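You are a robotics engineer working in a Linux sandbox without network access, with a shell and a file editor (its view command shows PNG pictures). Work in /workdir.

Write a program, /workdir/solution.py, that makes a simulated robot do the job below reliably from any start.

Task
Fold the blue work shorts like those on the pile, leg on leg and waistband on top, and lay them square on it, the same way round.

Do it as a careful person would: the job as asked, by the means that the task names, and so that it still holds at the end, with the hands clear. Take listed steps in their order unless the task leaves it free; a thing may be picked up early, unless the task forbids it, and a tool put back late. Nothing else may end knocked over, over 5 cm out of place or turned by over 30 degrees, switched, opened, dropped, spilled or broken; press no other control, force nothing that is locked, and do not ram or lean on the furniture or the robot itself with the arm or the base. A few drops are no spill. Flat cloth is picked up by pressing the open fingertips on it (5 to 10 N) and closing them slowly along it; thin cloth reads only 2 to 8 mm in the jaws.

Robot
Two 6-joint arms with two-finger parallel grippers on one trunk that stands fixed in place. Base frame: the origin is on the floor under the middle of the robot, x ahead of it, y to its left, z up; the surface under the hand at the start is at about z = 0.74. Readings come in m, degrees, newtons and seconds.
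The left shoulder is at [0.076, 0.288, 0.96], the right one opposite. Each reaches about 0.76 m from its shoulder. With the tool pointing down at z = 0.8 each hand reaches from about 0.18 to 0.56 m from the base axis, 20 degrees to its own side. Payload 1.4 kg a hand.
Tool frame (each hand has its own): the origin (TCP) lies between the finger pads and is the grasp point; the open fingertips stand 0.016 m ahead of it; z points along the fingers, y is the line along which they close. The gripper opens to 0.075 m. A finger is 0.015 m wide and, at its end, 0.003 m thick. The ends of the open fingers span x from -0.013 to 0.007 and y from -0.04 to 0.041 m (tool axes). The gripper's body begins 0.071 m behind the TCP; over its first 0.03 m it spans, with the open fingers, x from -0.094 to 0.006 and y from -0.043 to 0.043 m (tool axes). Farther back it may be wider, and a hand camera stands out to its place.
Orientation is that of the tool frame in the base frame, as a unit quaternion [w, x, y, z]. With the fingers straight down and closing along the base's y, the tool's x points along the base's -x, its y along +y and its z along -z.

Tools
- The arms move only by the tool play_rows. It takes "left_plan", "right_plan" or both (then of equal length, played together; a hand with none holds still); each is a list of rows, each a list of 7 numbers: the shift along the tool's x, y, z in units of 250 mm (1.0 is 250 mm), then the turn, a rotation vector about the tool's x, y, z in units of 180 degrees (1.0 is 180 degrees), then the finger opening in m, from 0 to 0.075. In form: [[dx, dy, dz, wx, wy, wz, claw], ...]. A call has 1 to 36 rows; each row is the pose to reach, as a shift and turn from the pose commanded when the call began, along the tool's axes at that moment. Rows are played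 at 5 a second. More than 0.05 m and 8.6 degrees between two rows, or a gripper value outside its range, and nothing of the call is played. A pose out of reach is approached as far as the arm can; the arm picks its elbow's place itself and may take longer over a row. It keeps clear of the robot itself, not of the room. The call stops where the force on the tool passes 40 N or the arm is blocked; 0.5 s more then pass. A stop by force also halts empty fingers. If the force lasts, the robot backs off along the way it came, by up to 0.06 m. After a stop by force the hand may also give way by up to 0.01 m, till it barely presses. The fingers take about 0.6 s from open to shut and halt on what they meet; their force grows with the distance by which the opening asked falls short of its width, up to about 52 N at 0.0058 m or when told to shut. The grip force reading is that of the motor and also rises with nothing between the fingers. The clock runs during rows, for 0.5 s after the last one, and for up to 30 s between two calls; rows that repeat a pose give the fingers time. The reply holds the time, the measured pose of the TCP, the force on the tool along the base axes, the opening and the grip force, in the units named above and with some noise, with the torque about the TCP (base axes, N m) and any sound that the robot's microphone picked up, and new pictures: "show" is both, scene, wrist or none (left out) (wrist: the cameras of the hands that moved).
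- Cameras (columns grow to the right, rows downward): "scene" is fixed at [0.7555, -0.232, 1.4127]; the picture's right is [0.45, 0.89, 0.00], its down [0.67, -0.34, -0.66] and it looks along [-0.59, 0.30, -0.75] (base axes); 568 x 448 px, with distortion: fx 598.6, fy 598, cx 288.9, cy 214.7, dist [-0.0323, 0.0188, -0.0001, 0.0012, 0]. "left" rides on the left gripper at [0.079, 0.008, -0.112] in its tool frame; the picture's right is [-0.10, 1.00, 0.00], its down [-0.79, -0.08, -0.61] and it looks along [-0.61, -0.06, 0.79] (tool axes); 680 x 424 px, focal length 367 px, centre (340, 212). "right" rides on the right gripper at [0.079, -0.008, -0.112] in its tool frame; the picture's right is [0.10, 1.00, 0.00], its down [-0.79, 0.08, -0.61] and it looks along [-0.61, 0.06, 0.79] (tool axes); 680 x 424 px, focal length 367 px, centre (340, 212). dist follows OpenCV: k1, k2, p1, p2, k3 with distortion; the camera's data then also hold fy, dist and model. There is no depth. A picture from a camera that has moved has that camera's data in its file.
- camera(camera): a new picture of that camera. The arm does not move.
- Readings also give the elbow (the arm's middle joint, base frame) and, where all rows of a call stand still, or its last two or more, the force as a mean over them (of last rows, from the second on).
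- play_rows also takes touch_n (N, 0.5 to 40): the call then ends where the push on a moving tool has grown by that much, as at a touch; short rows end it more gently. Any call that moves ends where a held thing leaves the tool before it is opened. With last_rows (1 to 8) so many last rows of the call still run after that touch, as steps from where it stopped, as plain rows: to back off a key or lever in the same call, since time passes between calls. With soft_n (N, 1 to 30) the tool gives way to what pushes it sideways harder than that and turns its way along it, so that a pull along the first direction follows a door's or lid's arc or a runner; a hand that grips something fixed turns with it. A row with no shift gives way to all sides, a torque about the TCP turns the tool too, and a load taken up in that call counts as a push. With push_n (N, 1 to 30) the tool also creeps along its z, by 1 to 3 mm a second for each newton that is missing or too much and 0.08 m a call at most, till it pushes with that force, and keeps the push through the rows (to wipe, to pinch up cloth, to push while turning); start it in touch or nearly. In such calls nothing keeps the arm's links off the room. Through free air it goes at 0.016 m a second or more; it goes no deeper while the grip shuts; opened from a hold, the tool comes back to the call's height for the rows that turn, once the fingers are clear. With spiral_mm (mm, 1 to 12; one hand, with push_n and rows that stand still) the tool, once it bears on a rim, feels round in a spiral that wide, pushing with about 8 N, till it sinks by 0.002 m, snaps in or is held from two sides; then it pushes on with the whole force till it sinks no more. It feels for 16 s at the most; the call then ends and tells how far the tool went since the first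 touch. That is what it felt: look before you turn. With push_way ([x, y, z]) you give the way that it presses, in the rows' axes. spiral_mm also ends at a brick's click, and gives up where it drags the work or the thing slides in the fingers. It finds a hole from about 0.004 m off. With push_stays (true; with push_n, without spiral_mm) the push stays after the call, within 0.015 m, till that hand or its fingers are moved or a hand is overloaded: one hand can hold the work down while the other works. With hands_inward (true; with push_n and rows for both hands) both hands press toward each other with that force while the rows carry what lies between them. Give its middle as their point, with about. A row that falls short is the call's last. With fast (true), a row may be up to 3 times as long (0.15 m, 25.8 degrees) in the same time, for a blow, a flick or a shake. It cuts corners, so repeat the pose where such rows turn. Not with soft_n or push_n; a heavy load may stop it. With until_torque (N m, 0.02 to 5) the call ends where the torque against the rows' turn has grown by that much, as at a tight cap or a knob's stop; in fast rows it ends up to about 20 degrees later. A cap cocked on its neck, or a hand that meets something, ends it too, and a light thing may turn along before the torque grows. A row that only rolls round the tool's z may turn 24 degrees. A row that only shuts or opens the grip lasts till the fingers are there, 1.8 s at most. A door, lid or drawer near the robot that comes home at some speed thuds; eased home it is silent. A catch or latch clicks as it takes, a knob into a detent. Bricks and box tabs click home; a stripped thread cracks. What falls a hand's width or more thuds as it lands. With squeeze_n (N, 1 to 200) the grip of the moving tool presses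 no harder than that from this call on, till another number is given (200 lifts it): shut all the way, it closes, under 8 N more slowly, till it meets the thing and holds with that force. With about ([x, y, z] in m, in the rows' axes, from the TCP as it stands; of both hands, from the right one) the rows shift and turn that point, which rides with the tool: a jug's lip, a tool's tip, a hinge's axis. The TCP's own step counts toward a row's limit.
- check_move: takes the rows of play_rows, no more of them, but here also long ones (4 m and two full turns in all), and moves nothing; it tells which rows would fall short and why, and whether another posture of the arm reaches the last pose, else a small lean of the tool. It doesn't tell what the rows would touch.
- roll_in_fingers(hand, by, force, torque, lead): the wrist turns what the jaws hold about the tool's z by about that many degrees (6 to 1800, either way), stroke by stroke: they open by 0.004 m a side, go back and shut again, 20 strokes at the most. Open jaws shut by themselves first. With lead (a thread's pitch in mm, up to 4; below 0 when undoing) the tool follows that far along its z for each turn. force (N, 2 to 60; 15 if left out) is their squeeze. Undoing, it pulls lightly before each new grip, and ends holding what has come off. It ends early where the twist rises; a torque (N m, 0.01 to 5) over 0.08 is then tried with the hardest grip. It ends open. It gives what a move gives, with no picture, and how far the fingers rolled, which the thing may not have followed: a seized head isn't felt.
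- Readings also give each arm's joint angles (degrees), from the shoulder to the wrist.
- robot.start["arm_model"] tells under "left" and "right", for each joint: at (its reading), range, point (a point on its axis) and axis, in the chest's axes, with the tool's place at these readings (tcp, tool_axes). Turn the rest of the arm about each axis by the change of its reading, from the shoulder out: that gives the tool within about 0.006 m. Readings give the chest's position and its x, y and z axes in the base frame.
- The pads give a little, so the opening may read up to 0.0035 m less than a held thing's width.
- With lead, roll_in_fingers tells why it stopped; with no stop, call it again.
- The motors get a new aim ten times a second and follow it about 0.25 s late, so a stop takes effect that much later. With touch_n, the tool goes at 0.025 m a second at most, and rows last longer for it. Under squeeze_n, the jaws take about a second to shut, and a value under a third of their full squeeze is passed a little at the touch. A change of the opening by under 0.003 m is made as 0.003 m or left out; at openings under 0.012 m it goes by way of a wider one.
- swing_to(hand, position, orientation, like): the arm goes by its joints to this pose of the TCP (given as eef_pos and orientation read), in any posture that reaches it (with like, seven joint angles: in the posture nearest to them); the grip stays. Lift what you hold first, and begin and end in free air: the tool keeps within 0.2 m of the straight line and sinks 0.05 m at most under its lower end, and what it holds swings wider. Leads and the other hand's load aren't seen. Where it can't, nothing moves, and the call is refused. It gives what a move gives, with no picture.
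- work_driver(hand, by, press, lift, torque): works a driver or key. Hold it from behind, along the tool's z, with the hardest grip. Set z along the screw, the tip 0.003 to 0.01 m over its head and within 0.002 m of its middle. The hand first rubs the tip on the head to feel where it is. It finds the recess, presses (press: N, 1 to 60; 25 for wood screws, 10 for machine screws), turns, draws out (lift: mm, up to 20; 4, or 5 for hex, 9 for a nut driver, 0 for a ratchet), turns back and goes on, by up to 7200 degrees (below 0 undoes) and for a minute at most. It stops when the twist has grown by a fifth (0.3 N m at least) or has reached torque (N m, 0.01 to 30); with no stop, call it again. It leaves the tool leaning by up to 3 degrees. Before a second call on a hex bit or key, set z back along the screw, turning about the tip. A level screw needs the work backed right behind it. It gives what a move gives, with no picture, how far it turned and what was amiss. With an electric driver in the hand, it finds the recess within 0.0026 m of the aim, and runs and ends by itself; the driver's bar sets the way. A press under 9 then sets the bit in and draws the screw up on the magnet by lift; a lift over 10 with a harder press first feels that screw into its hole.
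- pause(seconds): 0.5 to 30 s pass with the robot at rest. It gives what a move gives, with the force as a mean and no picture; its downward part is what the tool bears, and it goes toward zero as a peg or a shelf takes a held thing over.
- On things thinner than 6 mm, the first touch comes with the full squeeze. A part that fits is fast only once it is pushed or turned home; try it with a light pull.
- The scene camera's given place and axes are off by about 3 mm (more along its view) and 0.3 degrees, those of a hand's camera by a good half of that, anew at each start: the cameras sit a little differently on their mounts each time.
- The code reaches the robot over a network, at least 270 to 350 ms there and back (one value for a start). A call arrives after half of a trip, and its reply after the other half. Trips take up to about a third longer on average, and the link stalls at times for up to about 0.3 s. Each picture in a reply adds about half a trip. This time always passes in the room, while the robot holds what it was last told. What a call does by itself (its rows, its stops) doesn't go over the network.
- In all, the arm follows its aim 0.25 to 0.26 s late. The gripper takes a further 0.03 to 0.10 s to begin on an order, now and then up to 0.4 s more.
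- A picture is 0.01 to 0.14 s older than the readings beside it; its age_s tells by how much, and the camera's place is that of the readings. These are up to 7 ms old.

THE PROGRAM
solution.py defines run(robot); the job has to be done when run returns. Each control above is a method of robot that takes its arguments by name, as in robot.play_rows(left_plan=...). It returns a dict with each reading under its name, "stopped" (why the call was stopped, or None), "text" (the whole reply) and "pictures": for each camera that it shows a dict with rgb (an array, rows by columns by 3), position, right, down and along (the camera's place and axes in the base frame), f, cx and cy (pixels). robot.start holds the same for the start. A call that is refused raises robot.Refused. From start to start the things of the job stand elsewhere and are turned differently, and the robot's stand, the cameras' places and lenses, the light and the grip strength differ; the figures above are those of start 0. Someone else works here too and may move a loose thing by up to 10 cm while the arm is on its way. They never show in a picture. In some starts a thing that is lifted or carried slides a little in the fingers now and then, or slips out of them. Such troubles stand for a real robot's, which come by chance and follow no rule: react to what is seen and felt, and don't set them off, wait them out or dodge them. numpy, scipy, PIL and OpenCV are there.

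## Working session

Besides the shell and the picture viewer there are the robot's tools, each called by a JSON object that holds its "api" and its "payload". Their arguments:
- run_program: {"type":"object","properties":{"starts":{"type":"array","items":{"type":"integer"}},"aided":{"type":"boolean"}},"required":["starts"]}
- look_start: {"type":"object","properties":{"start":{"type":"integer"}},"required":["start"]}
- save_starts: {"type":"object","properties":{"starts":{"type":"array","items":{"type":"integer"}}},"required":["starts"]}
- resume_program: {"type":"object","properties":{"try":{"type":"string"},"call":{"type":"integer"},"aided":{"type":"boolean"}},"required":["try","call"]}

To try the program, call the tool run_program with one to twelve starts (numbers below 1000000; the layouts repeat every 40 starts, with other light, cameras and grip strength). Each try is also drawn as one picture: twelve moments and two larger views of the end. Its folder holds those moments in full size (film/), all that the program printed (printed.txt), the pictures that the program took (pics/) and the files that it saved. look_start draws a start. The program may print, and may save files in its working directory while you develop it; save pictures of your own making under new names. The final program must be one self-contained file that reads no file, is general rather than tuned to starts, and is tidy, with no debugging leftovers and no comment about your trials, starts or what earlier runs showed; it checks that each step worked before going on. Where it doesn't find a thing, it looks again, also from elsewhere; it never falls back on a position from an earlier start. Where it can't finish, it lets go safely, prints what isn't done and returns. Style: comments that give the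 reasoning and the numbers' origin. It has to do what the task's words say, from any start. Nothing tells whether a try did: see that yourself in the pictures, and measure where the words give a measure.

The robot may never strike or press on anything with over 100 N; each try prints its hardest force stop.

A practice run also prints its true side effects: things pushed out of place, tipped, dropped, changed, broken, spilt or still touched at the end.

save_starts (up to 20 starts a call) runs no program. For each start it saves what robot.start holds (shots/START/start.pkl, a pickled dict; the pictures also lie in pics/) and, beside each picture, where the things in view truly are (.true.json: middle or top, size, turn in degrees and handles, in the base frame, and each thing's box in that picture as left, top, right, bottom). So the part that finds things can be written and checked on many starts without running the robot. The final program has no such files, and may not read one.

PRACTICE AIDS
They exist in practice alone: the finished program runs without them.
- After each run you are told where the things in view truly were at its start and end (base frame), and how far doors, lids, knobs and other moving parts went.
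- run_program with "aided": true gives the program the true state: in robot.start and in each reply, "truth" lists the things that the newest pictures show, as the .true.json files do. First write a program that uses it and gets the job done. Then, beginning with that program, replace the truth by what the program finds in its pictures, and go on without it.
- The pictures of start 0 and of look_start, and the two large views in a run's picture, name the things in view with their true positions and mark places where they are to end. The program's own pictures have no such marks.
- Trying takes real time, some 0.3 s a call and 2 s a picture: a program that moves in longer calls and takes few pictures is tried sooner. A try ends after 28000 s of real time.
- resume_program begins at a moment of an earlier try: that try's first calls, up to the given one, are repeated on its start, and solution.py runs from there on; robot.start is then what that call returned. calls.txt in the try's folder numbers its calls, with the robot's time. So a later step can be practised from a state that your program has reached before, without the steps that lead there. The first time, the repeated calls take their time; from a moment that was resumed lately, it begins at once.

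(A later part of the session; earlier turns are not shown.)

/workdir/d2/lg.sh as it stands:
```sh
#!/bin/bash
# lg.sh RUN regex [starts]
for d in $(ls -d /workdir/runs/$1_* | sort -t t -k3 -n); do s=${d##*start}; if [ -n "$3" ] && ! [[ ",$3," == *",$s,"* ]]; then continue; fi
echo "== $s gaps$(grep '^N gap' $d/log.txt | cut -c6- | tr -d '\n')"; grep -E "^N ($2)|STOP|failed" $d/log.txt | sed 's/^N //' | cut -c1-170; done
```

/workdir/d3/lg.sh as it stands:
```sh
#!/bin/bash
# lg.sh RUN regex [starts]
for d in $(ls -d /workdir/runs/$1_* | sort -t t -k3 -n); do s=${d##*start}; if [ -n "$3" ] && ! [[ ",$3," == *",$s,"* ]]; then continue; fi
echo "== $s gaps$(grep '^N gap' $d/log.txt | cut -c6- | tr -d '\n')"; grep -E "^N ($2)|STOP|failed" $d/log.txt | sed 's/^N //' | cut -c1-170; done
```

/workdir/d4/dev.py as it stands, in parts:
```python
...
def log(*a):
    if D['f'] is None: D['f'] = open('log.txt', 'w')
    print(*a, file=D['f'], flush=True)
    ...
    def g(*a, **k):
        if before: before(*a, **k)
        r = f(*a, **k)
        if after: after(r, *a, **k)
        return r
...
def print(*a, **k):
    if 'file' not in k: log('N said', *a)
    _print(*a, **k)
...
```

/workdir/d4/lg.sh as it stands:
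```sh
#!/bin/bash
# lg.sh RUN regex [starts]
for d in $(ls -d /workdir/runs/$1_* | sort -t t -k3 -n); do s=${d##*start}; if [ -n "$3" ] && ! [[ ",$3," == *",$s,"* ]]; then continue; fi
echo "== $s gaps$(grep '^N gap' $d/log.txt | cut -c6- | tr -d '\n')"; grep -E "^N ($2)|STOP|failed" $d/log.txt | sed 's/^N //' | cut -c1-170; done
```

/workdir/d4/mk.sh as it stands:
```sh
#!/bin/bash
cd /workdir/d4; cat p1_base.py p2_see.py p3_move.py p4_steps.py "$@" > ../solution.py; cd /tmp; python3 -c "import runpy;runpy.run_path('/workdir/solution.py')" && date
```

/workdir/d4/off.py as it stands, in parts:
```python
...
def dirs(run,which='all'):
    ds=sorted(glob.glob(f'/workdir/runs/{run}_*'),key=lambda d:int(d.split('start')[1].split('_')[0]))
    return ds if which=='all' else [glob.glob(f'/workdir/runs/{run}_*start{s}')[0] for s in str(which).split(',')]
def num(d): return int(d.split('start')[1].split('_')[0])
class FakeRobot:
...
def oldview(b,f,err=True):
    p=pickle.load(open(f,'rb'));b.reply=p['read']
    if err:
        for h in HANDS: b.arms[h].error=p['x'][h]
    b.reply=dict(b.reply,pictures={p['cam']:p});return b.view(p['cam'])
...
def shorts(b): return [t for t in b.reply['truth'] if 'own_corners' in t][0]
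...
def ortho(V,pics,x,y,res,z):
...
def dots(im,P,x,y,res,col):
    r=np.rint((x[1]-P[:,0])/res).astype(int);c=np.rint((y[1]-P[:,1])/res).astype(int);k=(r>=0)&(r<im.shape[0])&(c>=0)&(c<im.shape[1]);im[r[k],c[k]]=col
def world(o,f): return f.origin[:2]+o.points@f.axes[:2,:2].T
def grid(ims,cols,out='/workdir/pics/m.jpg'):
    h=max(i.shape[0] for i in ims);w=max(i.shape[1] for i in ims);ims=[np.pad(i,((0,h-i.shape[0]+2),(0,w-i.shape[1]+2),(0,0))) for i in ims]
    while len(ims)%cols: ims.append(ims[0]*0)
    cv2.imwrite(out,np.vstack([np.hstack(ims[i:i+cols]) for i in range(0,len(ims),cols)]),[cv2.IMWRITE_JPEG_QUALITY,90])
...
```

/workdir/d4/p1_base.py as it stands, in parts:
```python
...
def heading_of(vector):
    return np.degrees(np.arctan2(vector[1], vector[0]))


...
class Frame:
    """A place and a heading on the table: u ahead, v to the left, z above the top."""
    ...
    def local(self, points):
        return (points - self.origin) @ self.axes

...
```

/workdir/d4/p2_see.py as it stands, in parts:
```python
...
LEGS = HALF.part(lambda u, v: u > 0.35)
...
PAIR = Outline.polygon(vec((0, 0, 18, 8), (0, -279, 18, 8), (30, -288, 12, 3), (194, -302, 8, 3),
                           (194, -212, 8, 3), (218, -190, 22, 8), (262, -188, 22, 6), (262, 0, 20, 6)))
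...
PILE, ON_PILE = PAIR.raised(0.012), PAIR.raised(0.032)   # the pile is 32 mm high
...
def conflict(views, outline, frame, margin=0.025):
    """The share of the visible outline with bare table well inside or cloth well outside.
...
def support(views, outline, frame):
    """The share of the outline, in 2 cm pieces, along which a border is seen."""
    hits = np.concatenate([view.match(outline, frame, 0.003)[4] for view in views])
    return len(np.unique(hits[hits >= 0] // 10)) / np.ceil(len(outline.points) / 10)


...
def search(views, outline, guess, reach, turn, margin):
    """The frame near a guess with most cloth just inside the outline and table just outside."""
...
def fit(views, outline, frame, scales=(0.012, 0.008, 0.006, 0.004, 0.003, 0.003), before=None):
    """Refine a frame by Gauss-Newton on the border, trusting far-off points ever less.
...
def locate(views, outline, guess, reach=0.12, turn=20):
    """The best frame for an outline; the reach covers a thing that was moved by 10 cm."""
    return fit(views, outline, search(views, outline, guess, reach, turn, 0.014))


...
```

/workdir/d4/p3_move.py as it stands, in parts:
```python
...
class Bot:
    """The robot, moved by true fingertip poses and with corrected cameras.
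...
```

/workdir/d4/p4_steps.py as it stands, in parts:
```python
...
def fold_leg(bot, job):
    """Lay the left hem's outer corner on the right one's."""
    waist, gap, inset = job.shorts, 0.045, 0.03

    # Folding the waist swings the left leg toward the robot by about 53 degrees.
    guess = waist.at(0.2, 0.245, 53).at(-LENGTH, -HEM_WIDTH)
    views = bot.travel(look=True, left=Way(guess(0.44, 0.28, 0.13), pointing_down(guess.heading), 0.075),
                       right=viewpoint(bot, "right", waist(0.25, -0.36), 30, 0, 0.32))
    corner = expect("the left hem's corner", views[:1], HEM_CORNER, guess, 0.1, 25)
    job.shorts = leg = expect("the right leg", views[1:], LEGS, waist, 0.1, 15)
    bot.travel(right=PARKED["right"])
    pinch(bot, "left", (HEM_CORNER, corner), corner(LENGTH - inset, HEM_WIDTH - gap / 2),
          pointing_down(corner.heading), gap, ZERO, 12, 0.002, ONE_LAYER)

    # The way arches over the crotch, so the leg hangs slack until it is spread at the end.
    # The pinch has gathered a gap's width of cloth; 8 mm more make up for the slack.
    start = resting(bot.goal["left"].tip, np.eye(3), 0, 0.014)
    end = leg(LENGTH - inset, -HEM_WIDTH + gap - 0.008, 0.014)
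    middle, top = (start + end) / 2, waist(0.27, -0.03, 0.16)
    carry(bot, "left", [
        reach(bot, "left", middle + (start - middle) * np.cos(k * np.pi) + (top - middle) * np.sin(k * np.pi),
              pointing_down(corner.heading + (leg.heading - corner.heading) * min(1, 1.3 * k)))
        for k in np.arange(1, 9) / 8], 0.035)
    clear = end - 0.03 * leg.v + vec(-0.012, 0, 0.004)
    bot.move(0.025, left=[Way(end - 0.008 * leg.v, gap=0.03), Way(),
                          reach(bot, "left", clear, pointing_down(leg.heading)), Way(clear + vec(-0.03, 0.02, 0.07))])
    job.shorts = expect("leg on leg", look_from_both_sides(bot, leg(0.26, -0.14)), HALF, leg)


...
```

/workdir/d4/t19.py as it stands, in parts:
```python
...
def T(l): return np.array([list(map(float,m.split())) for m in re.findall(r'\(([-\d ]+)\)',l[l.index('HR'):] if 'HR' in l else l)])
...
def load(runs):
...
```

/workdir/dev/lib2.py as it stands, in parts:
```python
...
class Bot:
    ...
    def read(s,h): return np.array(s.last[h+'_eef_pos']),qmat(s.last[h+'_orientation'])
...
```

View /workdir/pics/m.jpg

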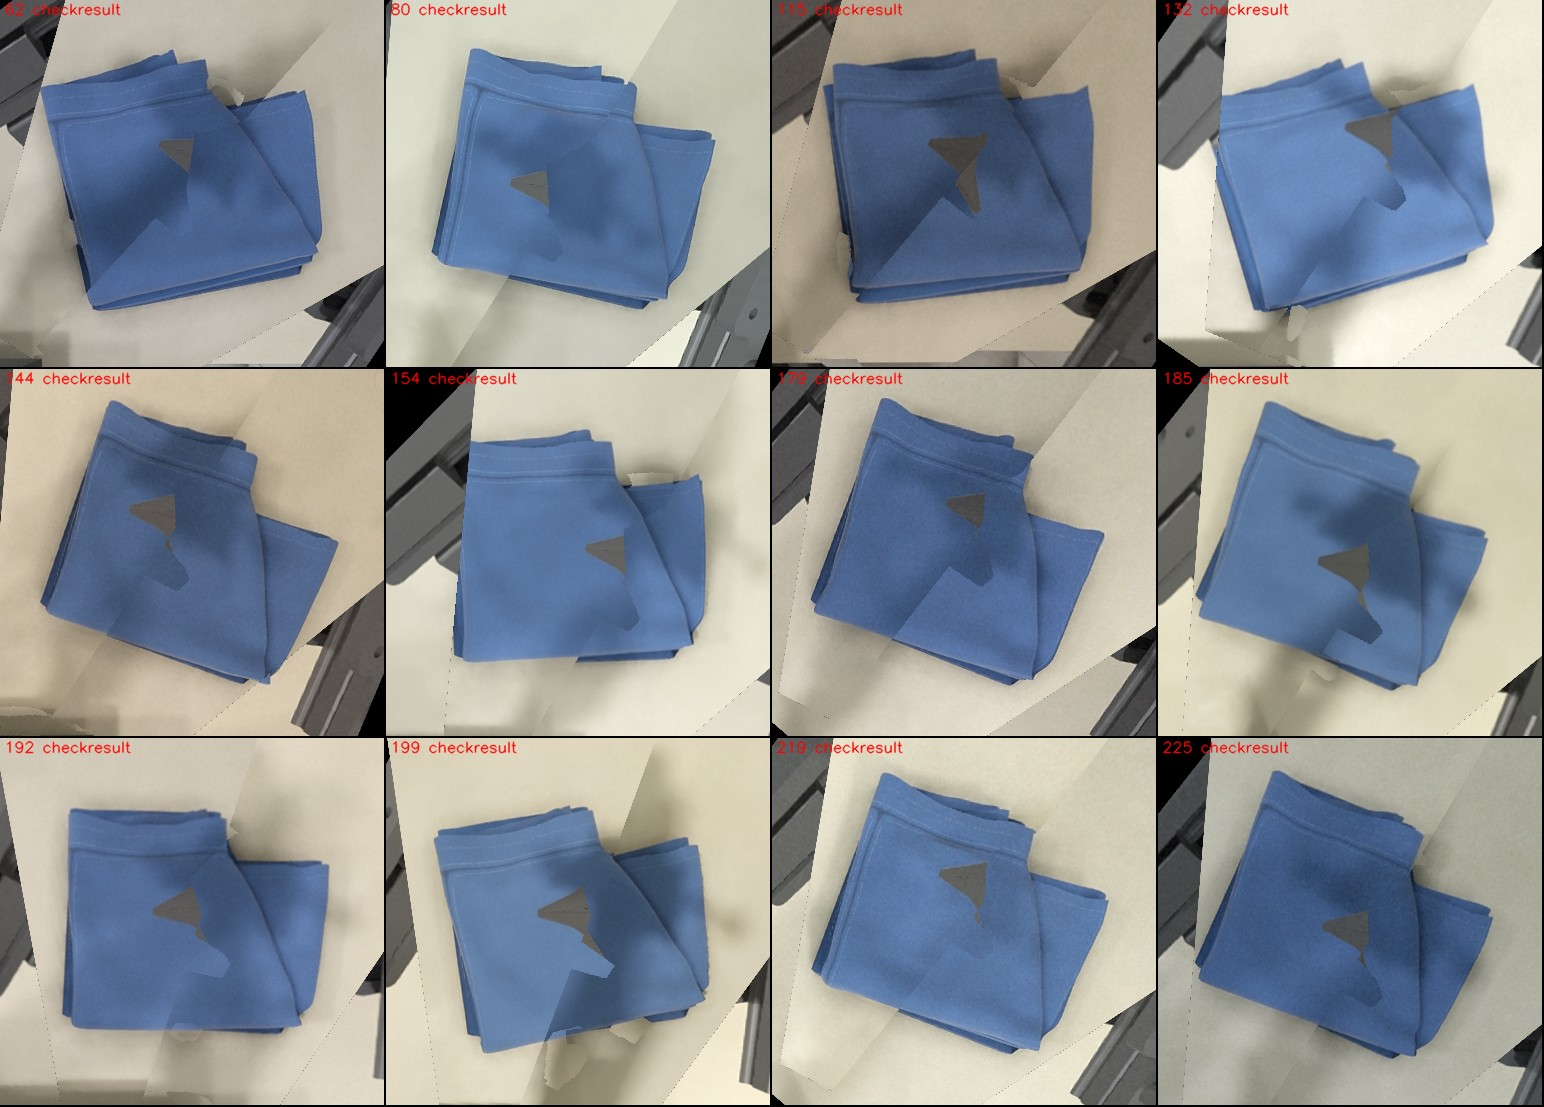

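```bash
cd /workdir/d4; cat > t32.py <<'E'
from t19 import *
def rows(runs):
  out=[]
  for r in load(runs):
    d=dirs(r['run'],r['s'])[0];L=open(d+'/log.txt').read().split('\n');D=[l for l in L if l.startswith('N drag')]
    r['hand']=[np.array(l.split('[')[1].split(']')[0].split(),float) for l in D];r['own']=[T(l.split(' C ')[0]) for l in D];r['cor']=[T(l.split(' C ')[1]) for l in D];r['d']=d
    e=[l for l in L if l.startswith('N PILE.') or l.startswith('N end')][-1].split('(')[1].split(')')[0].split();r['P']=Frame((float(e[0])/1000,float(e[1])/1000),float(e[2]));out.append(r)
  return out
if __name__=='__main__':
  R=rows(sys.argv[1].split(','));f=lambda x:'('+' '.join(f'{v:.0f}' for v in x)+')'
  for r in sorted(R,key=lambda r:r['h']):
    print(r['s'],f"h {r['h']:.1f} NL{f(r['C'][0])}",*[f(r['hand'][k][:2])+' '+''.join(f(c[:2]) for c in r['cor'][k][np.argsort(-r['cor'][k][:,1])[:2]]) for k in (1,2,3)],f(r['hand'][5]),sep=' | ')
  ims=[]
  for r in R[:3]:
    for f in sorted(glob.glob(r['d']+'/s???_pullontopile_l.pkl')): ims.append(cv2.resize(pickle.load(open(f,'rb'))['rgb'][:,:,::-1],None,fx=0.7,fy=0.7))
  grid(ims,3)
E
python3 t32.py 024
```

```text
115 | h -3.6 NL(18 12) | (260 -93) (238 251)(55 66) | (194 -141) (292 194)(59 80) | (124 -193) (307 100)(61 53) | (23 -260 53)
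132 | h -2.9 NL(11 -2) | (256 -95) (255 236)(63 57) | (190 -143) (314 171)(73 70) | (120 -189) (320 84)(66 46) | (21 -260 52)
144 | h -1.0 NL(-4 2) | (256 -97) (225 239)(49 45) | (189 -144) (280 185)(51 61) | (118 -190) (296 103)(45 45) | (20 -261 52)
62 | h -1.0 NL(7 6) | (259 -97) (230 241)(50 44) | (192 -146) (296 180)(57 60) | (122 -187) (310 102)(51 50) | (25 -256 53)
154 | h -0.9 NL(-1 2) | (256 -96) (242 238)(55 52) | (189 -142) (296 179)(58 67) | (117 -190) (303 94)(49 44) | (21 -260 50)
179 | h 0.4 NL(-11 6) | (255 -95) (222 241)(44 41) | (191 -141) (277 191)(43 64) | (118 -188) (295 110)(37 51) | (22 -261 53)
192 | h 1.3 NL(-5 -2) | (254 -99) (227 230)(54 45) | (189 -145) (279 177)(58 64) | (118 -192) (288 96)(47 46) | (20 -261 52)
219 | h 1.7 NL(-8 -8) | (258 -97) (214 238)(54 34) | (190 -142) (273 191)(53 61) | (117 -188) (295 107)(48 50) | (20 -262 54)
80 | h 2.1 NL(-1 5) | (258 -94) (226 243)(54 59) | (191 -141) (285 191)(59 77) | (118 -189) (298 106)(51 58) | (20 -261 51)
225 | h 2.7 NL(-13 -3) | (257 -99) (197 231)(39 24) | (192 -146) (263 186)(41 46) | (121 -191) (284 109)(35 38) | (20 -263 51)
199 | h 2.8 NL(-17 -4) | (256 -98) (220 234)(48 33) | (189 -144) (276 182)(45 51) | (118 -190) (289 103)(35 37) | (19 -261 51)
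185 | h 4.7 NL(-21 -4) | (257 -97) (193 236)(38 25) | (189 -144) (263 190)(39 48) | (117 -189) (281 113)(28 36) | (21 -261 51)
```

View /workdir/pics/m.jpg

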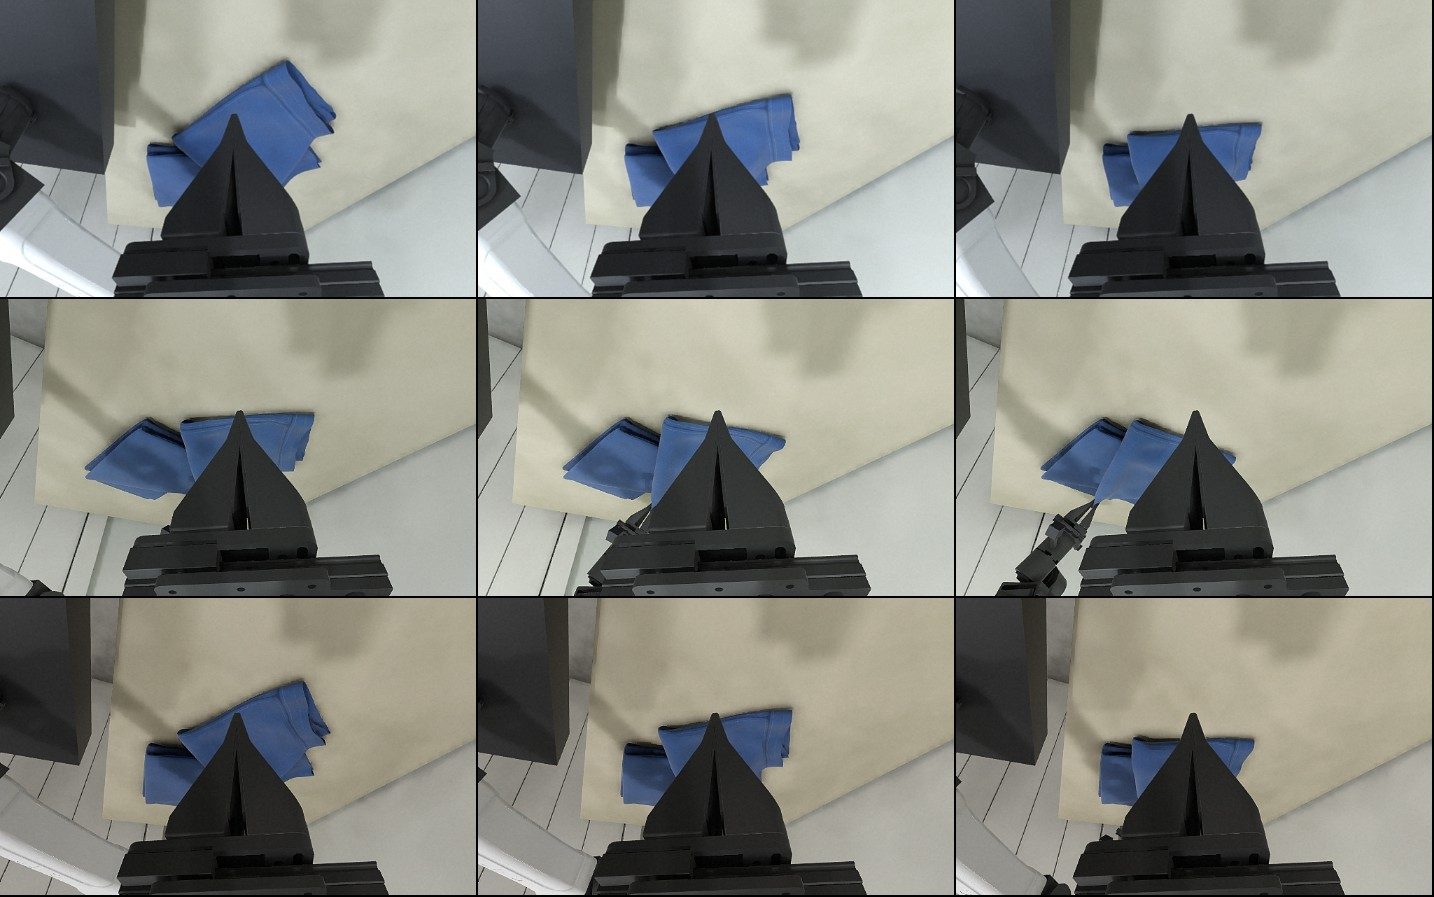

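```bash
cd /workdir/d4; cat > t33.py <<'E'
from t32 import *
R=rows(sys.argv[1].split(','))
def left(c): return c[np.argsort(-c[:,1])[:2]][:,:2] 
Y=np.array([[r['C'][[0,3],0].mean()-131,r['h'],r['C'][[0,3],1].mean()] for r in R]);print('sd',Y.std(0).round(1),'mean',Y.mean(0).round(1))
for k in (0,1,2,3):
    c=np.array([left(r['cor'][k]) for r in R]);m=c.mean(1);e=c[:,0]-c[:,1];hd=np.degrees(np.arctan2(e[:,1],e[:,0]));hand=np.array([r['hand'][k][:2] for r in R]);sh=np.degrees(np.arctan2(*(m-hand).T[::-1]));ln=np.linalg.norm(m-hand,axis=1)
    print(k,'mean',m.mean(0).round(),hd.mean().round(1),sh.mean().round(1),ln.mean().round(),'sd',m.std(0).round(1),hd.std().round(1),sh.std().round(1),ln.std().round(1))
    for n,X in dict(u=[m[:,0]],hd=[hd],sh=[sh],uv=[m[:,0],m[:,1]],uhd=[m[:,0],hd],shhd=[sh,hd],uvh=[m[:,0],m[:,1],hd]).items():
        A=np.c_[np.ones(len(R)),np.array(X).T];p=np.linalg.lstsq(A,Y,rcond=None)[0];print('   ',n,p[1:,0].round(2),p[1:,1].round(2),'res',(np.sqrt(((Y-A@p)**2).sum(0)/(len(R)-A.shape[1]))).round(1))
from t19 import trail
def tr(pts,L=190,al=49,h0=47):
    h=np.radians(h0);p=pts[0]
    for q in pts[1:]:
        d=q-p;s=np.linalg.norm(d);b=np.arctan2(-d[1],-d[0]);e=h+np.radians(al)-b;h=b+2*np.arctan(np.tan(e/2)*np.exp(-s/L))-np.radians(al);p=q
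    return np.degrees(h)
a,b=np.array([257,-97.]),np.array([21,-261.]);n=np.array([-(b-a)[1],(b-a)[0]])/np.linalg.norm(b-a)
for k in (0.3,0.5,0.6,0.7): print(k,[round(tr([a,a+k*(b-a)+d*n,b]),1) for d in (-60,-40,-20,0,20,40,60)],n)
E
python3 t33.py 024
```

```text
sd [10.7  2.4  4.4] mean [-4.2  0.5  1.9]
0 mean [125. 340.] 28.9 98.6 256.0 sd [20.   4.4] 1.8 1.6 3.0
    u [0.35] [-0.08] res [8.9 1.9 4.4]
    hd [-2.33] [0.5] res [10.8  2.4  4.8]
    sh [-2.39] [0.44] res [11.   2.5  4.8]
    uv [0.31 0.36] [-0.07 -0.06] res [9.2 2.  4.6]
    uhd [ 0.33 -0.57] [-0.07  0.1 ] res [9.3 2.  4.5]
    shhd [-0.3 -2.1] [-0.24  0.69] res [11.4  2.5  4.9]
    uvh [ 0.3   0.31 -0.27] [-0.07 -0.05  0.05] res [9.8 2.1 4.8]
1 mean [137. 141.] 48.2 116.8 266.0 sd [11.5  8.4] 3.1 2.8 4.2
    u [0.73] [-0.17] res [7.2 1.5 4. ]
    hd [-2.68] [0.63] res [7.4 1.5 4.4]
    sh [-3.02] [0.7] res [7.4 1.5 4.2]
    uv [0.35 0.71] [-0.11 -0.1 ] res [6.1 1.4 3.1]
    uhd [ 0.51 -0.87] [-0.07  0.36] res [7.5 1.5 3.7]
    shhd [-1.82 -1.1 ] [0.31 0.36] res [7.7 1.5 4.2]
    uvh [0.51 0.75 0.74] [-0.07 -0.09  0.17] res [6.5 1.5 3.1]
2 mean [168. 124.] 28.0 94.8 268.0 sd [11.4  6.3] 2.7 2.5 4.7
    u [0.79] [-0.17] res [6.3 1.5 4.1]
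    hd [-3.12] [0.69] res [7.1 1.5 4.4]
    sh [-3.41] [0.73] res [7.3 1.7 4. ]
    uv [0.72 0.48] [-0.15 -0.08] res [5.8 1.5 3.6]
    uhd [0.95 0.72] [-0.08  0.38] res [6.7 1.6 3.9]
    shhd [-0.96 -2.29] [-0.14  0.81] res [7.4 1.6 3.6]
    uvh [1.14 0.54 1.87] [-0.1  -0.07  0.23] res [5.9 1.6 3.6]
3 mean [172.  74.] 12.6 78.7 269.0 sd [10.4  4.7] 2.3 2.1 4.2
    u [0.96] [-0.2] res [4.2 1.2 4.2]
    hd [-3.91] [0.84] res [6.7 1.5 4.4]
    sh [-4.32] [0.93] res [6.4 1.5 3.9]
    uv [0.98 0.21] [-0.2   0.02] res [4.3 1.3 2.6]
    uhd [1.37 2.01] [-0.23 -0.15] res [4.  1.3 4.3]
    shhd [-3.  -1.3] [0.59 0.33] res [6.6 1.5 3.5]
    uvh [1.42 0.24 2.12] [-0.23  0.02 -0.14] res [4.1 1.4 2.7]
0.3 [np.float64(7.0), np.float64(4.9), np.float64(2.8), np.float64(0.6), np.float64(-1.6), np.float64(-3.8), np.float64(-6.2)] [ 0.571 -0.821]
0.5 [np.float64(7.5), np.float64(5.3), np.float64(3.0), np.float64(0.6), np.float64(-1.8), np.float64(-4.2), np.float64(-6.7)] [ 0.571 -0.821]
0.6 [np.float64(7.8), np.float64(5.5), np.float64(3.1), np.float64(0.6), np.float64(-1.9), np.float64(-4.4), np.float64(-7.1)] [ 0.571 -0.821]
0.7 [np.float64(8.2), np.float64(5.7), np.float64(3.2), np.float64(0.6), np.float64(-2.0), np.float64(-4.7), np.float64(-7.4)] [ 0.571 -0.821]
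```

```bash
cd /workdir/d4; ./lg.sh 024 "LEGS.fold_leg|HEM_CORNER.fold|WAIST_FOLDED|said Tr" | grep -v "^HEM" | cut -c1-150; python3 - <<'E'
from off import *
d=dirs('024',115)[0];ims=[cv2.resize(pickle.load(open(f,'rb'))['rgb'][:,:,::-1],None,fx=0.7,fy=0.7) for f in sorted(glob.glob(d+'/s???_foldleg_r.pkl'))[:2]+sorted(glob.glob(dirs('024',179)[0]+'/s???_foldleg_r.pkl'))[:1]]
grid(ims,3)
E
```

```text
== 62 gaps 3.2 3.6 8.7 7.4
LEGS.fold_leg (186 188 1.8) 1.0 0.03 HR(475 -320 4) HL(177 238 2) WL(12 -201 22) WR(13 -217 8) N(1 -24 7) top 27
== 80 gaps 6.7 3.4 12.9 5.9
LEGS.fold_leg (188 180 2.9) 1.0 0.0 HR(475 -321 4) HL(215 252 3) WL(7 -159 22) WR(7 -204 9) N(3 -12 2) top 28
== 115 gaps 4.6 3.8 7.6 7.8
LEGS.fold_leg (254 200 4.1) 0.63 0.23 HR(406 -334 4) HL(140 229 2) WL(-56 -204 31) WR(-59 -220 8) N(-65 -31 9) top 31
said Trouble while laying leg on leg: the pictures do not show the right leg.
WAIST_FOLDED.take_stock (194 185 3.9) 1.0 0.03 HR(468 -322 4) HL(200 240 2) WL(6 -194 31) WR(3 -209 8) N(-4 -21 9) top 31
LEGS.fold_leg (190 173 4.7) 0.89 0.06 HR(469 -316 4) HL(208 249 2) WL(8 -182 31) WR(5 -198 8) N(0 -9 9) top 31
== 132 gaps 5.2 4.0 8.8 6.4
LEGS.fold_leg (182 176 2.4) 0.96 0.04 HR(477 -319 4) HL(197 242 2) WL(7 -192 30) WR(8 -207 8) N(-2 -15 9) top 31
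== 144 gaps 6.6 3.2 10.9 6.9
LEGS.fold_leg (184 180 2.3) 1.0 0.01 HR(478 -319 5) HL(195 253 3) WL(5 -180 29) WR(10 -199 8) N(6 -8 8) top 31
== 154 gaps 5.5 3.2 7.8 6.9
LEGS.fold_leg (188 186 1.2) 0.93 0.03 HR(475 -320 4) HL(199 249 2) WL(6 -184 30) WR(7 -205 8) N(-0 -12 5) top 31
== 179 gaps 8.0 2.2 8.6 6.0
LEGS.fold_leg (191 196 0.4) 0.96 0.0 HR(473 -322 4) HL(177 242 2) WL(25 -203 27) WR(23 -225 8) N(6 -32 4) top 28
== 185 gaps 7.2 3.2 8.0 7.4
LEGS.fold_leg (183 186 1.2) 1.0 0.03 HR(477 -317 4) HL(192 251 2) WL(16 -189 23) WR(11 -207 9) N(3 -15 5) top 27
== 192 gaps 4.4 3.6 7.2 8.0
LEGS.fold_leg (174 166 3.8) 1.0 0.03 HR(481 -320 3) HL(198 244 2) WL(4 -186 29) WR(12 -209 8) N(2 -18 8) top 30
== 199 gaps 4.8 6.0 8.8 7.1
LEGS.fold_leg (189 181 2.3) 0.96 0.05 HR(480 -318 4) HL(204 241 2) WL(11 -188 30) WR(9 -201 8) N(3 -11 9) top 30
== 219 gaps 8.3 3.3 7.6 7.6
LEGS.fold_leg (181 197 -0.4) 0.85 0.0 HR(473 -320 4) HL(181 235 2) WL(44 -220 24) WR(43 -248 9) N(3 -58 4) top 36
== 225 gaps 8.1 3.4 8.6 6.5
LEGS.fold_leg (182 187 1.1) 1.0 0.03 HR(480 -318 4) HL(180 238 2) WL(19 -197 28) WR(16 -214 8) N(4 -23 9) top 29
STOP fold_leg/pinch a move was stopped: stopped in row 6 (left hand): the held thing left the tool; the commanded pose is now the measured one []
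```

View /workdir/pics/m.jpg

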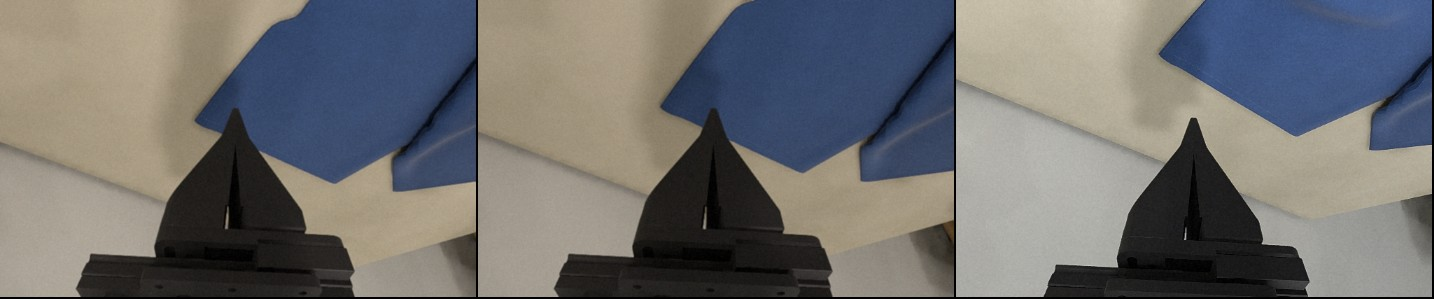

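```bash
cd /workdir/d4; python3 - <<'E'
s=open('p2_see.py').read()
s=s.replace('''    """The best frame for an outline; the reach covers a thing that was moved by 10 cm."""
    return fit(views, outline, search(views, outline, guess, reach, turn, 0.014))
''','''    """The best frame for an outline: at the guess, or within a reach that covers a move by 10 cm."""
    frames = [fit(views, outline, start) for start in (search(views, outline, guess, reach, turn, 0.014), guess)]
    return max(frames, key=lambda frame: support(views, outline, frame) - conflict(views, outline, frame))
''')
open('p2_see.py','w').write(s)
s=open('p4_steps.py').read()
s=s.replace("waist(0.25, -0.36), 30, 0, 0.32)","waist(0.28, -0.36), 30, 0, 0.32)")
open('p4_steps.py','w').write(s)
E
cat > t34.py <<'E'
from t19 import *
d=dirs('024',115)[0];b=Bot(FakeRobot(115));v=[oldview(b,sorted(glob.glob(d+'/s???_foldleg_r.pkl'))[0])];f=locate(v,LEGS,Frame((0.19,0.185),1),0.1,15);print(f.origin,f.heading,support(v,LEGS,f),conflict(v,LEGS,f))
R=load(['023','024']);R=[r for r in R if r['s'] not in (75,)];X={};Y=[]
for r in R:
    d=dirs(r['run'],r['s'])[0];L=open(d+'/log.txt').read().split('\n');i=[k for k,l in enumerate(L) if l.startswith('N start')][0]
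    ll=[l for l in L[:i] if l.startswith('N PAIR.line')][-1];l=ll.split('(')[1].split(')')[0].split();P=Frame((float(l[0])/1000,float(l[1])/1000),float(l[2]));own=T(ll)
    mv=[l for l in L[i:] if l.startswith('[')];pos=[P.local(np.array(re.search(r'\|r \[([-\d ]+)\]',l).group(1).split(),float)/1000)*1000 for l in mv[:4]]
    C0=r['C0'];cen=C0.mean(0);g=pos[1][:2]
    x=dict(u0=r['s0'][0],v0=r['s0'][1],h0=r['h0'],dh=r['dh'],gu=g[0],gv=g[1],su=pos[2][0],sv=pos[2][1],ang=heading_of(cen-g),HRu=own[0,0],HRv=own[0,1],HLu=own[1,0],HLv=own[1,1],WLu=own[2,0],WLv=own[2,1],Nu=own[4,0],Nv=own[4,1],gap=r['gap'],px=r['pile'][0],py=r['pile'][1],ph=r['pile'][2],pu=r['perr'][0],pv=r['perr'][1],pa=r['perr'][2],cu=r['C'][1,0],cv=r['C'][1,1])
    e=pickle.load(open(sorted(glob.glob(d+'/s???_checkresult_r.pkl'))[0],'rb'))['x']['right'];x.update({f'j{k+1}':np.degrees(e[k]) for k in range(6)})
    for k,v in x.items(): X.setdefault(k,[]).append(v)
    Y.append([r['C'][[0,3],0].mean()-131,r['h']])
Y=np.array(Y);u0=np.array(X['u0']);res=Y-np.c_[u0*0+1,u0]@np.linalg.lstsq(np.c_[u0*0+1,u0],Y,rcond=None)[0];print(len(Y),Y.mean(0),Y.std(0),res.std(0),np.polyfit(u0,Y,1))
print(' | '.join(f"{k} {np.std(v):.1f}: {np.corrcoef(v,res[:,0])[0,1]:.2f} {np.corrcoef(v,res[:,1])[0,1]:.2f}" for k,v in X.items()))
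E
python3 t34.py
```

```text
[0.254 0.2   0.74 ] 4.148013067128492 0.6296296296296297 0.23387096774193547
21 [-3.167  0.084] [9.587 2.111] [8.103 1.686] [[  0.288  -0.071]
 [-60.552  14.308]]
u0 17.8: -0.00 0.00 | v0 3.4: -0.26 0.24 | h0 1.9: -0.09 0.08 | dh 0.8: 0.02 -0.03 | gu 2.0: 0.16 -0.04 | gv 2.2: -0.02 0.11 | su 2.7: -0.08 -0.07 | sv 2.4: 0.03 0.00 | ang 1.4: 0.14 -0.17 | HRu 3.9: -0.30 0.56 | HRv 3.5: 0.25 -0.10 | HLu 4.3: -0.07 0.01 | HLv 6.5: 0.47 -0.36 | WLu 4.5: 0.12 -0.19 | WLv 6.1: -0.11 0.22 | Nu 4.0: 0.28 -0.20 | Nv 6.8: 0.05 -0.32 | gap 1.1: -0.28 0.33 | px 30.2: 0.07 -0.01 | py 76.4: -0.47 0.35 | ph 13.5: 0.19 -0.06 | pu 1.9: -0.27 0.32 | pv 2.1: 0.52 -0.58 | pa 0.4: 0.04 -0.11 | cu 2.7: 0.23 0.08 | cv 3.7: 0.62 -0.60 | j1 0.3: 0.13 0.11 | j2 0.1: 0.29 -0.29 | j3 0.1: 0.26 -0.29 | j4 2.6: 0.27 -0.25 | j5 1.2: 0.20 0.09 | j6 2.8: -0.27 0.33
```

```bash
cd /workdir/d4; cat > t35.py <<'E'
from off import *
d=dirs('024',115)[0];b=Bot(FakeRobot(115));ims=[]
for fn in sorted(glob.glob(d+'/s???_foldleg_r.pkl'))[:2]:
    v=[oldview(b,fn)]
    for g in (Frame((0.19,0.185),1),Frame((0.185,0.178),4)):
        f=fit(v,LEGS,g);print(f.origin,f.heading,support(v,LEGS,f),conflict(v,LEGS,f))
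    rgb=pickle.load(open(fn,'rb'))['rgb'];im=(v[0].kind*100+128).astype(np.uint8)[...,None].repeat(3,2)
    px=(v[0].border[:,:2]*v[0].focal+v[0].centre).astype(int);im[px[:,1].clip(0,423),px[:,0].clip(0,679)]=(0,0,255);ims.append(im);print(rgb[60,100],rgb[150,300],rgb[200,300],rgb[220,200])
grid(ims,2)
E
python3 t35.py
```

```text
[0.246 0.186 0.74 ] 5.901534070416638 0.6296296296296297 0.25101214574898784
[0.25  0.193 0.74 ] 4.9962103279109416 0.6296296296296297 0.242914979757085
[170 157 132] [39 53 80] [146 134 113] [168 157 131]
[0.19  0.173 0.74 ] 4.708692470618272 0.8888888888888888 0.06177606177606178
[0.19  0.173 0.74 ] 4.708162128283127 0.8888888888888888 0.06177606177606178
[162 149 128] [42 55 82] [141 129 107] [162 148 125]
```

View /workdir/pics/m.jpg

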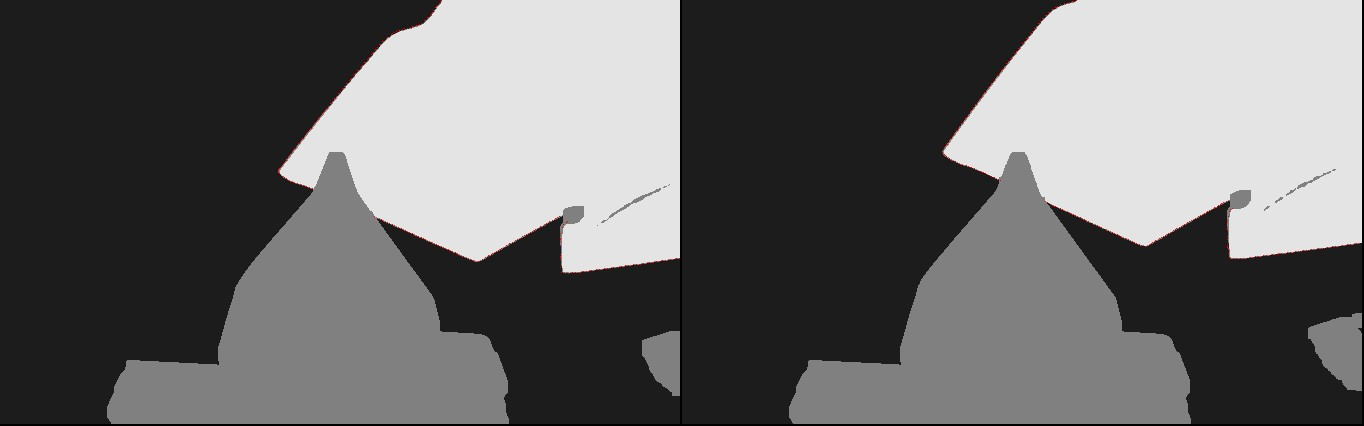

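```bash
cd /workdir/d4; grep -v '^     T' ../runs/024_start115/log.txt | grep -E "^\[.*(fold_waist|fold_leg|take_stock|let_go)" | head -14 | cut -c1-220; python3 - <<'E'
from off import *
d=dirs('024',115)[0]
for fn in sorted(glob.glob(d+'/s???_foldleg_r.pkl'))[:2]:
    p=pickle.load(open(fn,'rb'));print({k:np.round(v,4) for k,v in p.items() if k in('position','along','age_s','right')},p['read']['right_eef_pos'],p['read']['right_joint angles'],np.degrees(p['x']['right'][:6]))
E
```

```text
[23.9|173] fold_waist |r [ 331 -250 948] e[ 1 0 -2] F[3 2 1] g0.0 q[ 15 2 104 66 90 -19]
[25.8|176] fold_waist/pinch |l [213 352 808] e[1 0 1] F[-2 0 1] g40.1 q[-13 19 128 53 93 -7]
[28.5|192] fold_waist/pinch |l [215 352 744] e[ 3 -1 -2] F[-1 0 7] g40.1 q[-13 31 130 38 92 -7]
[31.2|233] fold_waist/pinch |l [216 337 744] e[ 2 4 -2] F[1 2 7] g4.6 q[ -9 31 131 38 92 -4]
[33.1|262] fold_waist/pinch |l [212 334 774] e[-2 1 -2] F[ 0 1 -2] g4.6 q[ -9 26 131 45 92 -3]
[37.2|331] fold_waist/carry |l [218 22 757] e[2 5 3] F[1 1 3] g4.6 q[ 46 44 100 50 75 49]
[39.4|371] fold_waist |l [220 -30 819] e[ 1 3 -5] F[-1 2 -1] g29.6 q[50 44 83 66 74 54]
[43.0|379] fold_leg |l [387 380 869] e[-2 -2 -1] F[3 1 0] g74.5 q[-18 26 95 61 90 41] |r [ 547 -122 931] e[ 4 -1 -1] F[-6 -4 -1] g0.0 q[22 50 38 70 91 -8]
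[48.2|384] finish/let_go |l [302 362 949] e[ 2 2 -1] F[1 0 0] g0.0 q[ -7 -3 111 72 87 -70] |r [ 302 -360 949] e[ 2 0 -1] F[3 0 1] g0.0 q[ -7 -10 116 67 88 -72]
[51.0|389] take_stock/look_from_both_sides |l [483 266 974] e[0 0 2] F[-5 1 -2] g0.0 q[ 10 34 58 83 90 -67] |r [ 496 -107 967] e[12 5 -5] F[-3 -2 -3] g0.0 q[ 30 41 45 78 91 -48]
[61.3|405] fold_leg |l [380 392 868] e[ 0 -1 -2] F[1 1 0] g75.0 q[-20 25 96 60 90 38] |r [ 533 -110 915] e[ -2 0 -17] F[3 1 1] g0.0 q[24 50 41 70 91 -6]
[64.5|408] fold_leg |r [ 298 -359 949] e[-2 1 -1] F[3 1 2] g0.0 q[ -7 -11 116 67 88 -72]
[65.9|411] fold_leg/pinch |l [385 402 803] e[1 0 1] F[0 0 1] g45.1 q[-21 32 102 47 90 37]
[68.8|427] fold_leg/pinch |l [383 403 740] e[-1 1 -2] F[ 0 0 11] g45.1 q[-21 40 106 36 90 37]
{'position': array([ 0.439, -0.173,  1.035]), 'right': array([-0.557,  0.824, -0.1  ]), 'along': array([ 0.736,  0.434, -0.52 ]), 'age_s': np.float64(0.093)} [0.5374, -0.1157, 0.9589] [22.1, 49.7, 0.0, 38.4, 70.4, 91.0, -7.6] [ 0.33   0.759  0.563  6.12  -0.316 -0.117]
{'position': array([ 0.431, -0.159,  1.023]), 'right': array([-0.569,  0.818, -0.085]), 'along': array([ 0.706,  0.433, -0.56 ]), 'age_s': np.float64(0.079)} [0.5245, -0.1017, 0.9421] [24.0, 50.5, 0.0, 40.6, 70.3, 91.1, -6.1] [ 0.33   0.759  0.563  6.12  -0.316 -0.117]
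```

```bash
cd /workdir/d4; cat > t35.py <<'E'
from off import *
d=dirs('024',115)[0];b=Bot(FakeRobot(115));ims=[];x,y=(0.35,0.85),(-0.3,0.3)
for fn in sorted(glob.glob(d+'/s???_foldleg_r.pkl'))[:2]:
    v=oldview(b,fn);p=pickle.load(open(fn,'rb'));im=ortho([v],[p['rgb']],x,y,0.0015,0.003);c=np.array(shorts(b)['own_corners']);print(c[0],v.position,p['true']['position'])
    for dd in ((0,0),(1,0),(0,1),(1,1)): dots(im,c[:,:2]+0.0015*np.array(dd),x,y,0.0015,(0,0,255))
    dots(im,world(LEGS,Frame((0.19,0.173),4.7)),x,y,0.0015,(0,255,0));ims.append(im)
grid(ims,2)
E
python3 t35.py
```

```text
[ 0.683 -0.104  0.744] [ 0.454 -0.178  1.038] [ 0.454 -0.178  1.038]
[ 0.683 -0.104  0.744] [ 0.445 -0.164  1.027] [ 0.445 -0.164  1.027]
```

View /workdir/pics/m.jpg

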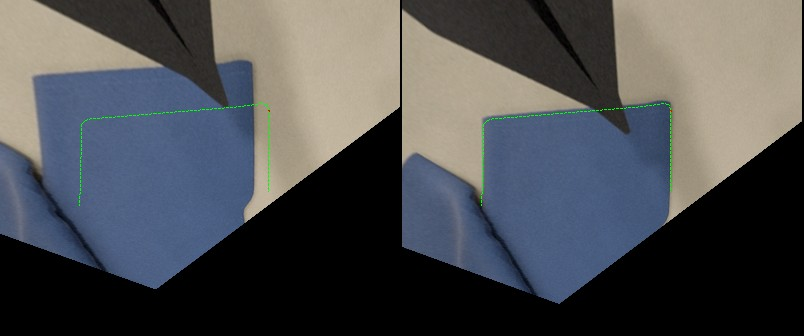

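```bash
cd /workdir/d4; cat > t36.py <<'E'
from off import *
import re,collections
S=collections.defaultdict(list)
for run in sys.argv[1].split(','):
  for d in dirs(run):
    for l in open(d+'/log.txt'):
        if not l.startswith('['): continue
        who=l.split()[1]
        for h,e,q in re.findall(r'\|([lr]) \[[-\d ]+\] e\[([-\d ]+)\] F\[[-\d ]+\] g[-\d.]+ q\[([-\d ]+)\]',l):
            e=np.array(e.split(),float);S[who,h].append((np.linalg.norm(e),run,num(d),e,q))
for k,v in S.items():
    if 'carry' in k[0] or 'pinch' in k[0] or 'glide' in k[0]: continue
    n=np.array([x[0] for x in v]);print(*k,len(n),'med',np.median(n).round(1),'>9:',*[f'{x[1]}_{x[2]}{x[3].astype(int)}e{x[4].split()[2]}' for x in sorted(v,key=lambda x:-x[0])[:4] if x[0]>9],(n>9).sum())
E
python3 t36.py 020,022,023,024; grep -n "" ../runs/024_start115/calls.txt | sed -n 16,24p
```

```text
survey l 144 med 2.4 >9: 0
survey r 144 med 2.4 >9: 0
slide_to_left_hand l 144 med 3.2 >9: 0
slide_to_left_hand r 144 med 4.1 >9: 024_115[ -2  -1 -12]e47 024_154[-2 -3 -9]e40 023_75[ 1 -1 -9]e53 3
fold_waist r 48 med 2.4 >9: 0
fold_waist l 48 med 5.1 >9: 0
fold_leg l 97 med 4.1 >9: 020_29[  1   4 -11]e65 024_225[  2   2 -11]e59 2
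fold_leg r 97 med 2.4 >9: 024_115[ -2   0 -17]e41 024_154[-2 -3 -9]e40 2
fold_leg/look_from_both_sides l 46 med 3.0 >9: 0
fold_leg/look_from_both_sides r 46 med 1.6 >9: 0
smooth_hem r 48 med 3.2 >9: 0
fold_band/look_from_both_sides l 48 med 3.2 >9: 0
fold_band/look_from_both_sides r 48 med 2.2 >9: 0
fold_band r 96 med 2.2 >9: 0
fold_band l 48 med 6.2 >9: 020_79[ -3   3 -14]e36 020_29[ -1   4 -13]e46 022_12[ -2   3 -11]e44 024_225[ -2   3 -11]e41 6
unroll_band/look/look_from_both_sides l 103 med 3.0 >9: 020_29[ 2 -2 -9]e74 1
unroll_band/look/look_from_both_sides r 103 med 1.7 >9: 0
unroll_band l 115 med 4.2 >9: 022_119[ -3   1 -17]e33 023_159[ -4   2 -14]e35 024_225[ -1   2 -10]e40 020_29[  0   0 -10]e46 6
unroll_band/rehearse l 39 med 3.2 >9: 020_72[ 3 -2  9]e38 1
line_up l 53 med 2.2 >9: 0
line_up/find_pile/look_down r 156 med 2.2 >9: 024_115[14 -9  0]e62 024_115[10 -3 -3]e81 2
line_up/look_down r 106 med 3.3 >9: 0
pull_onto_pile r 47 med 5.1 >9: 024_115[  2   2 -10]e44 022_35[  2   1 -10]e40 2
check_result/look_down r 94 med 3.0 >9: 024_115[12 -9 -1]e62 1
finish/let_go l 60 med 2.0 >9: 023_152[ -1   1 -12]e26 1
finish/let_go r 63 med 2.4 >9: 0
pat l 24 med 5.4 >9: 022_12[ -1   1 -12]e43 022_119[ -3   0 -10]e36 022_37[-3  2 -9]e40 022_99[-4 -2 -8]e40 5
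pat/look_from_both_sides l 12 med 3.2 >9: 0
pat/look_from_both_sides r 12 med 2.0 >9: 0
take_stock/look_from_both_sides l 9 med 2.4 >9: 0
take_stock/look_from_both_sides r 9 med 2.4 >9: 024_115[12  5 -5]e45 1
pull_onto_pile l 12 med 1.8 >9: 0
pull_onto_pile/watch l 36 med 2.2 >9: 0
16:16 51.0 s play_rows
17:17 61.3 s play_rows
18:18 64.5 s play_rows
19:19 65.9 s play_rows
20:20 68.8 s play_rows
21:21 73.6 s play_rows
22:22 75.7 s play_rows
23:23 82.0 s play_rows
24:24 84.6 s play_rows
```

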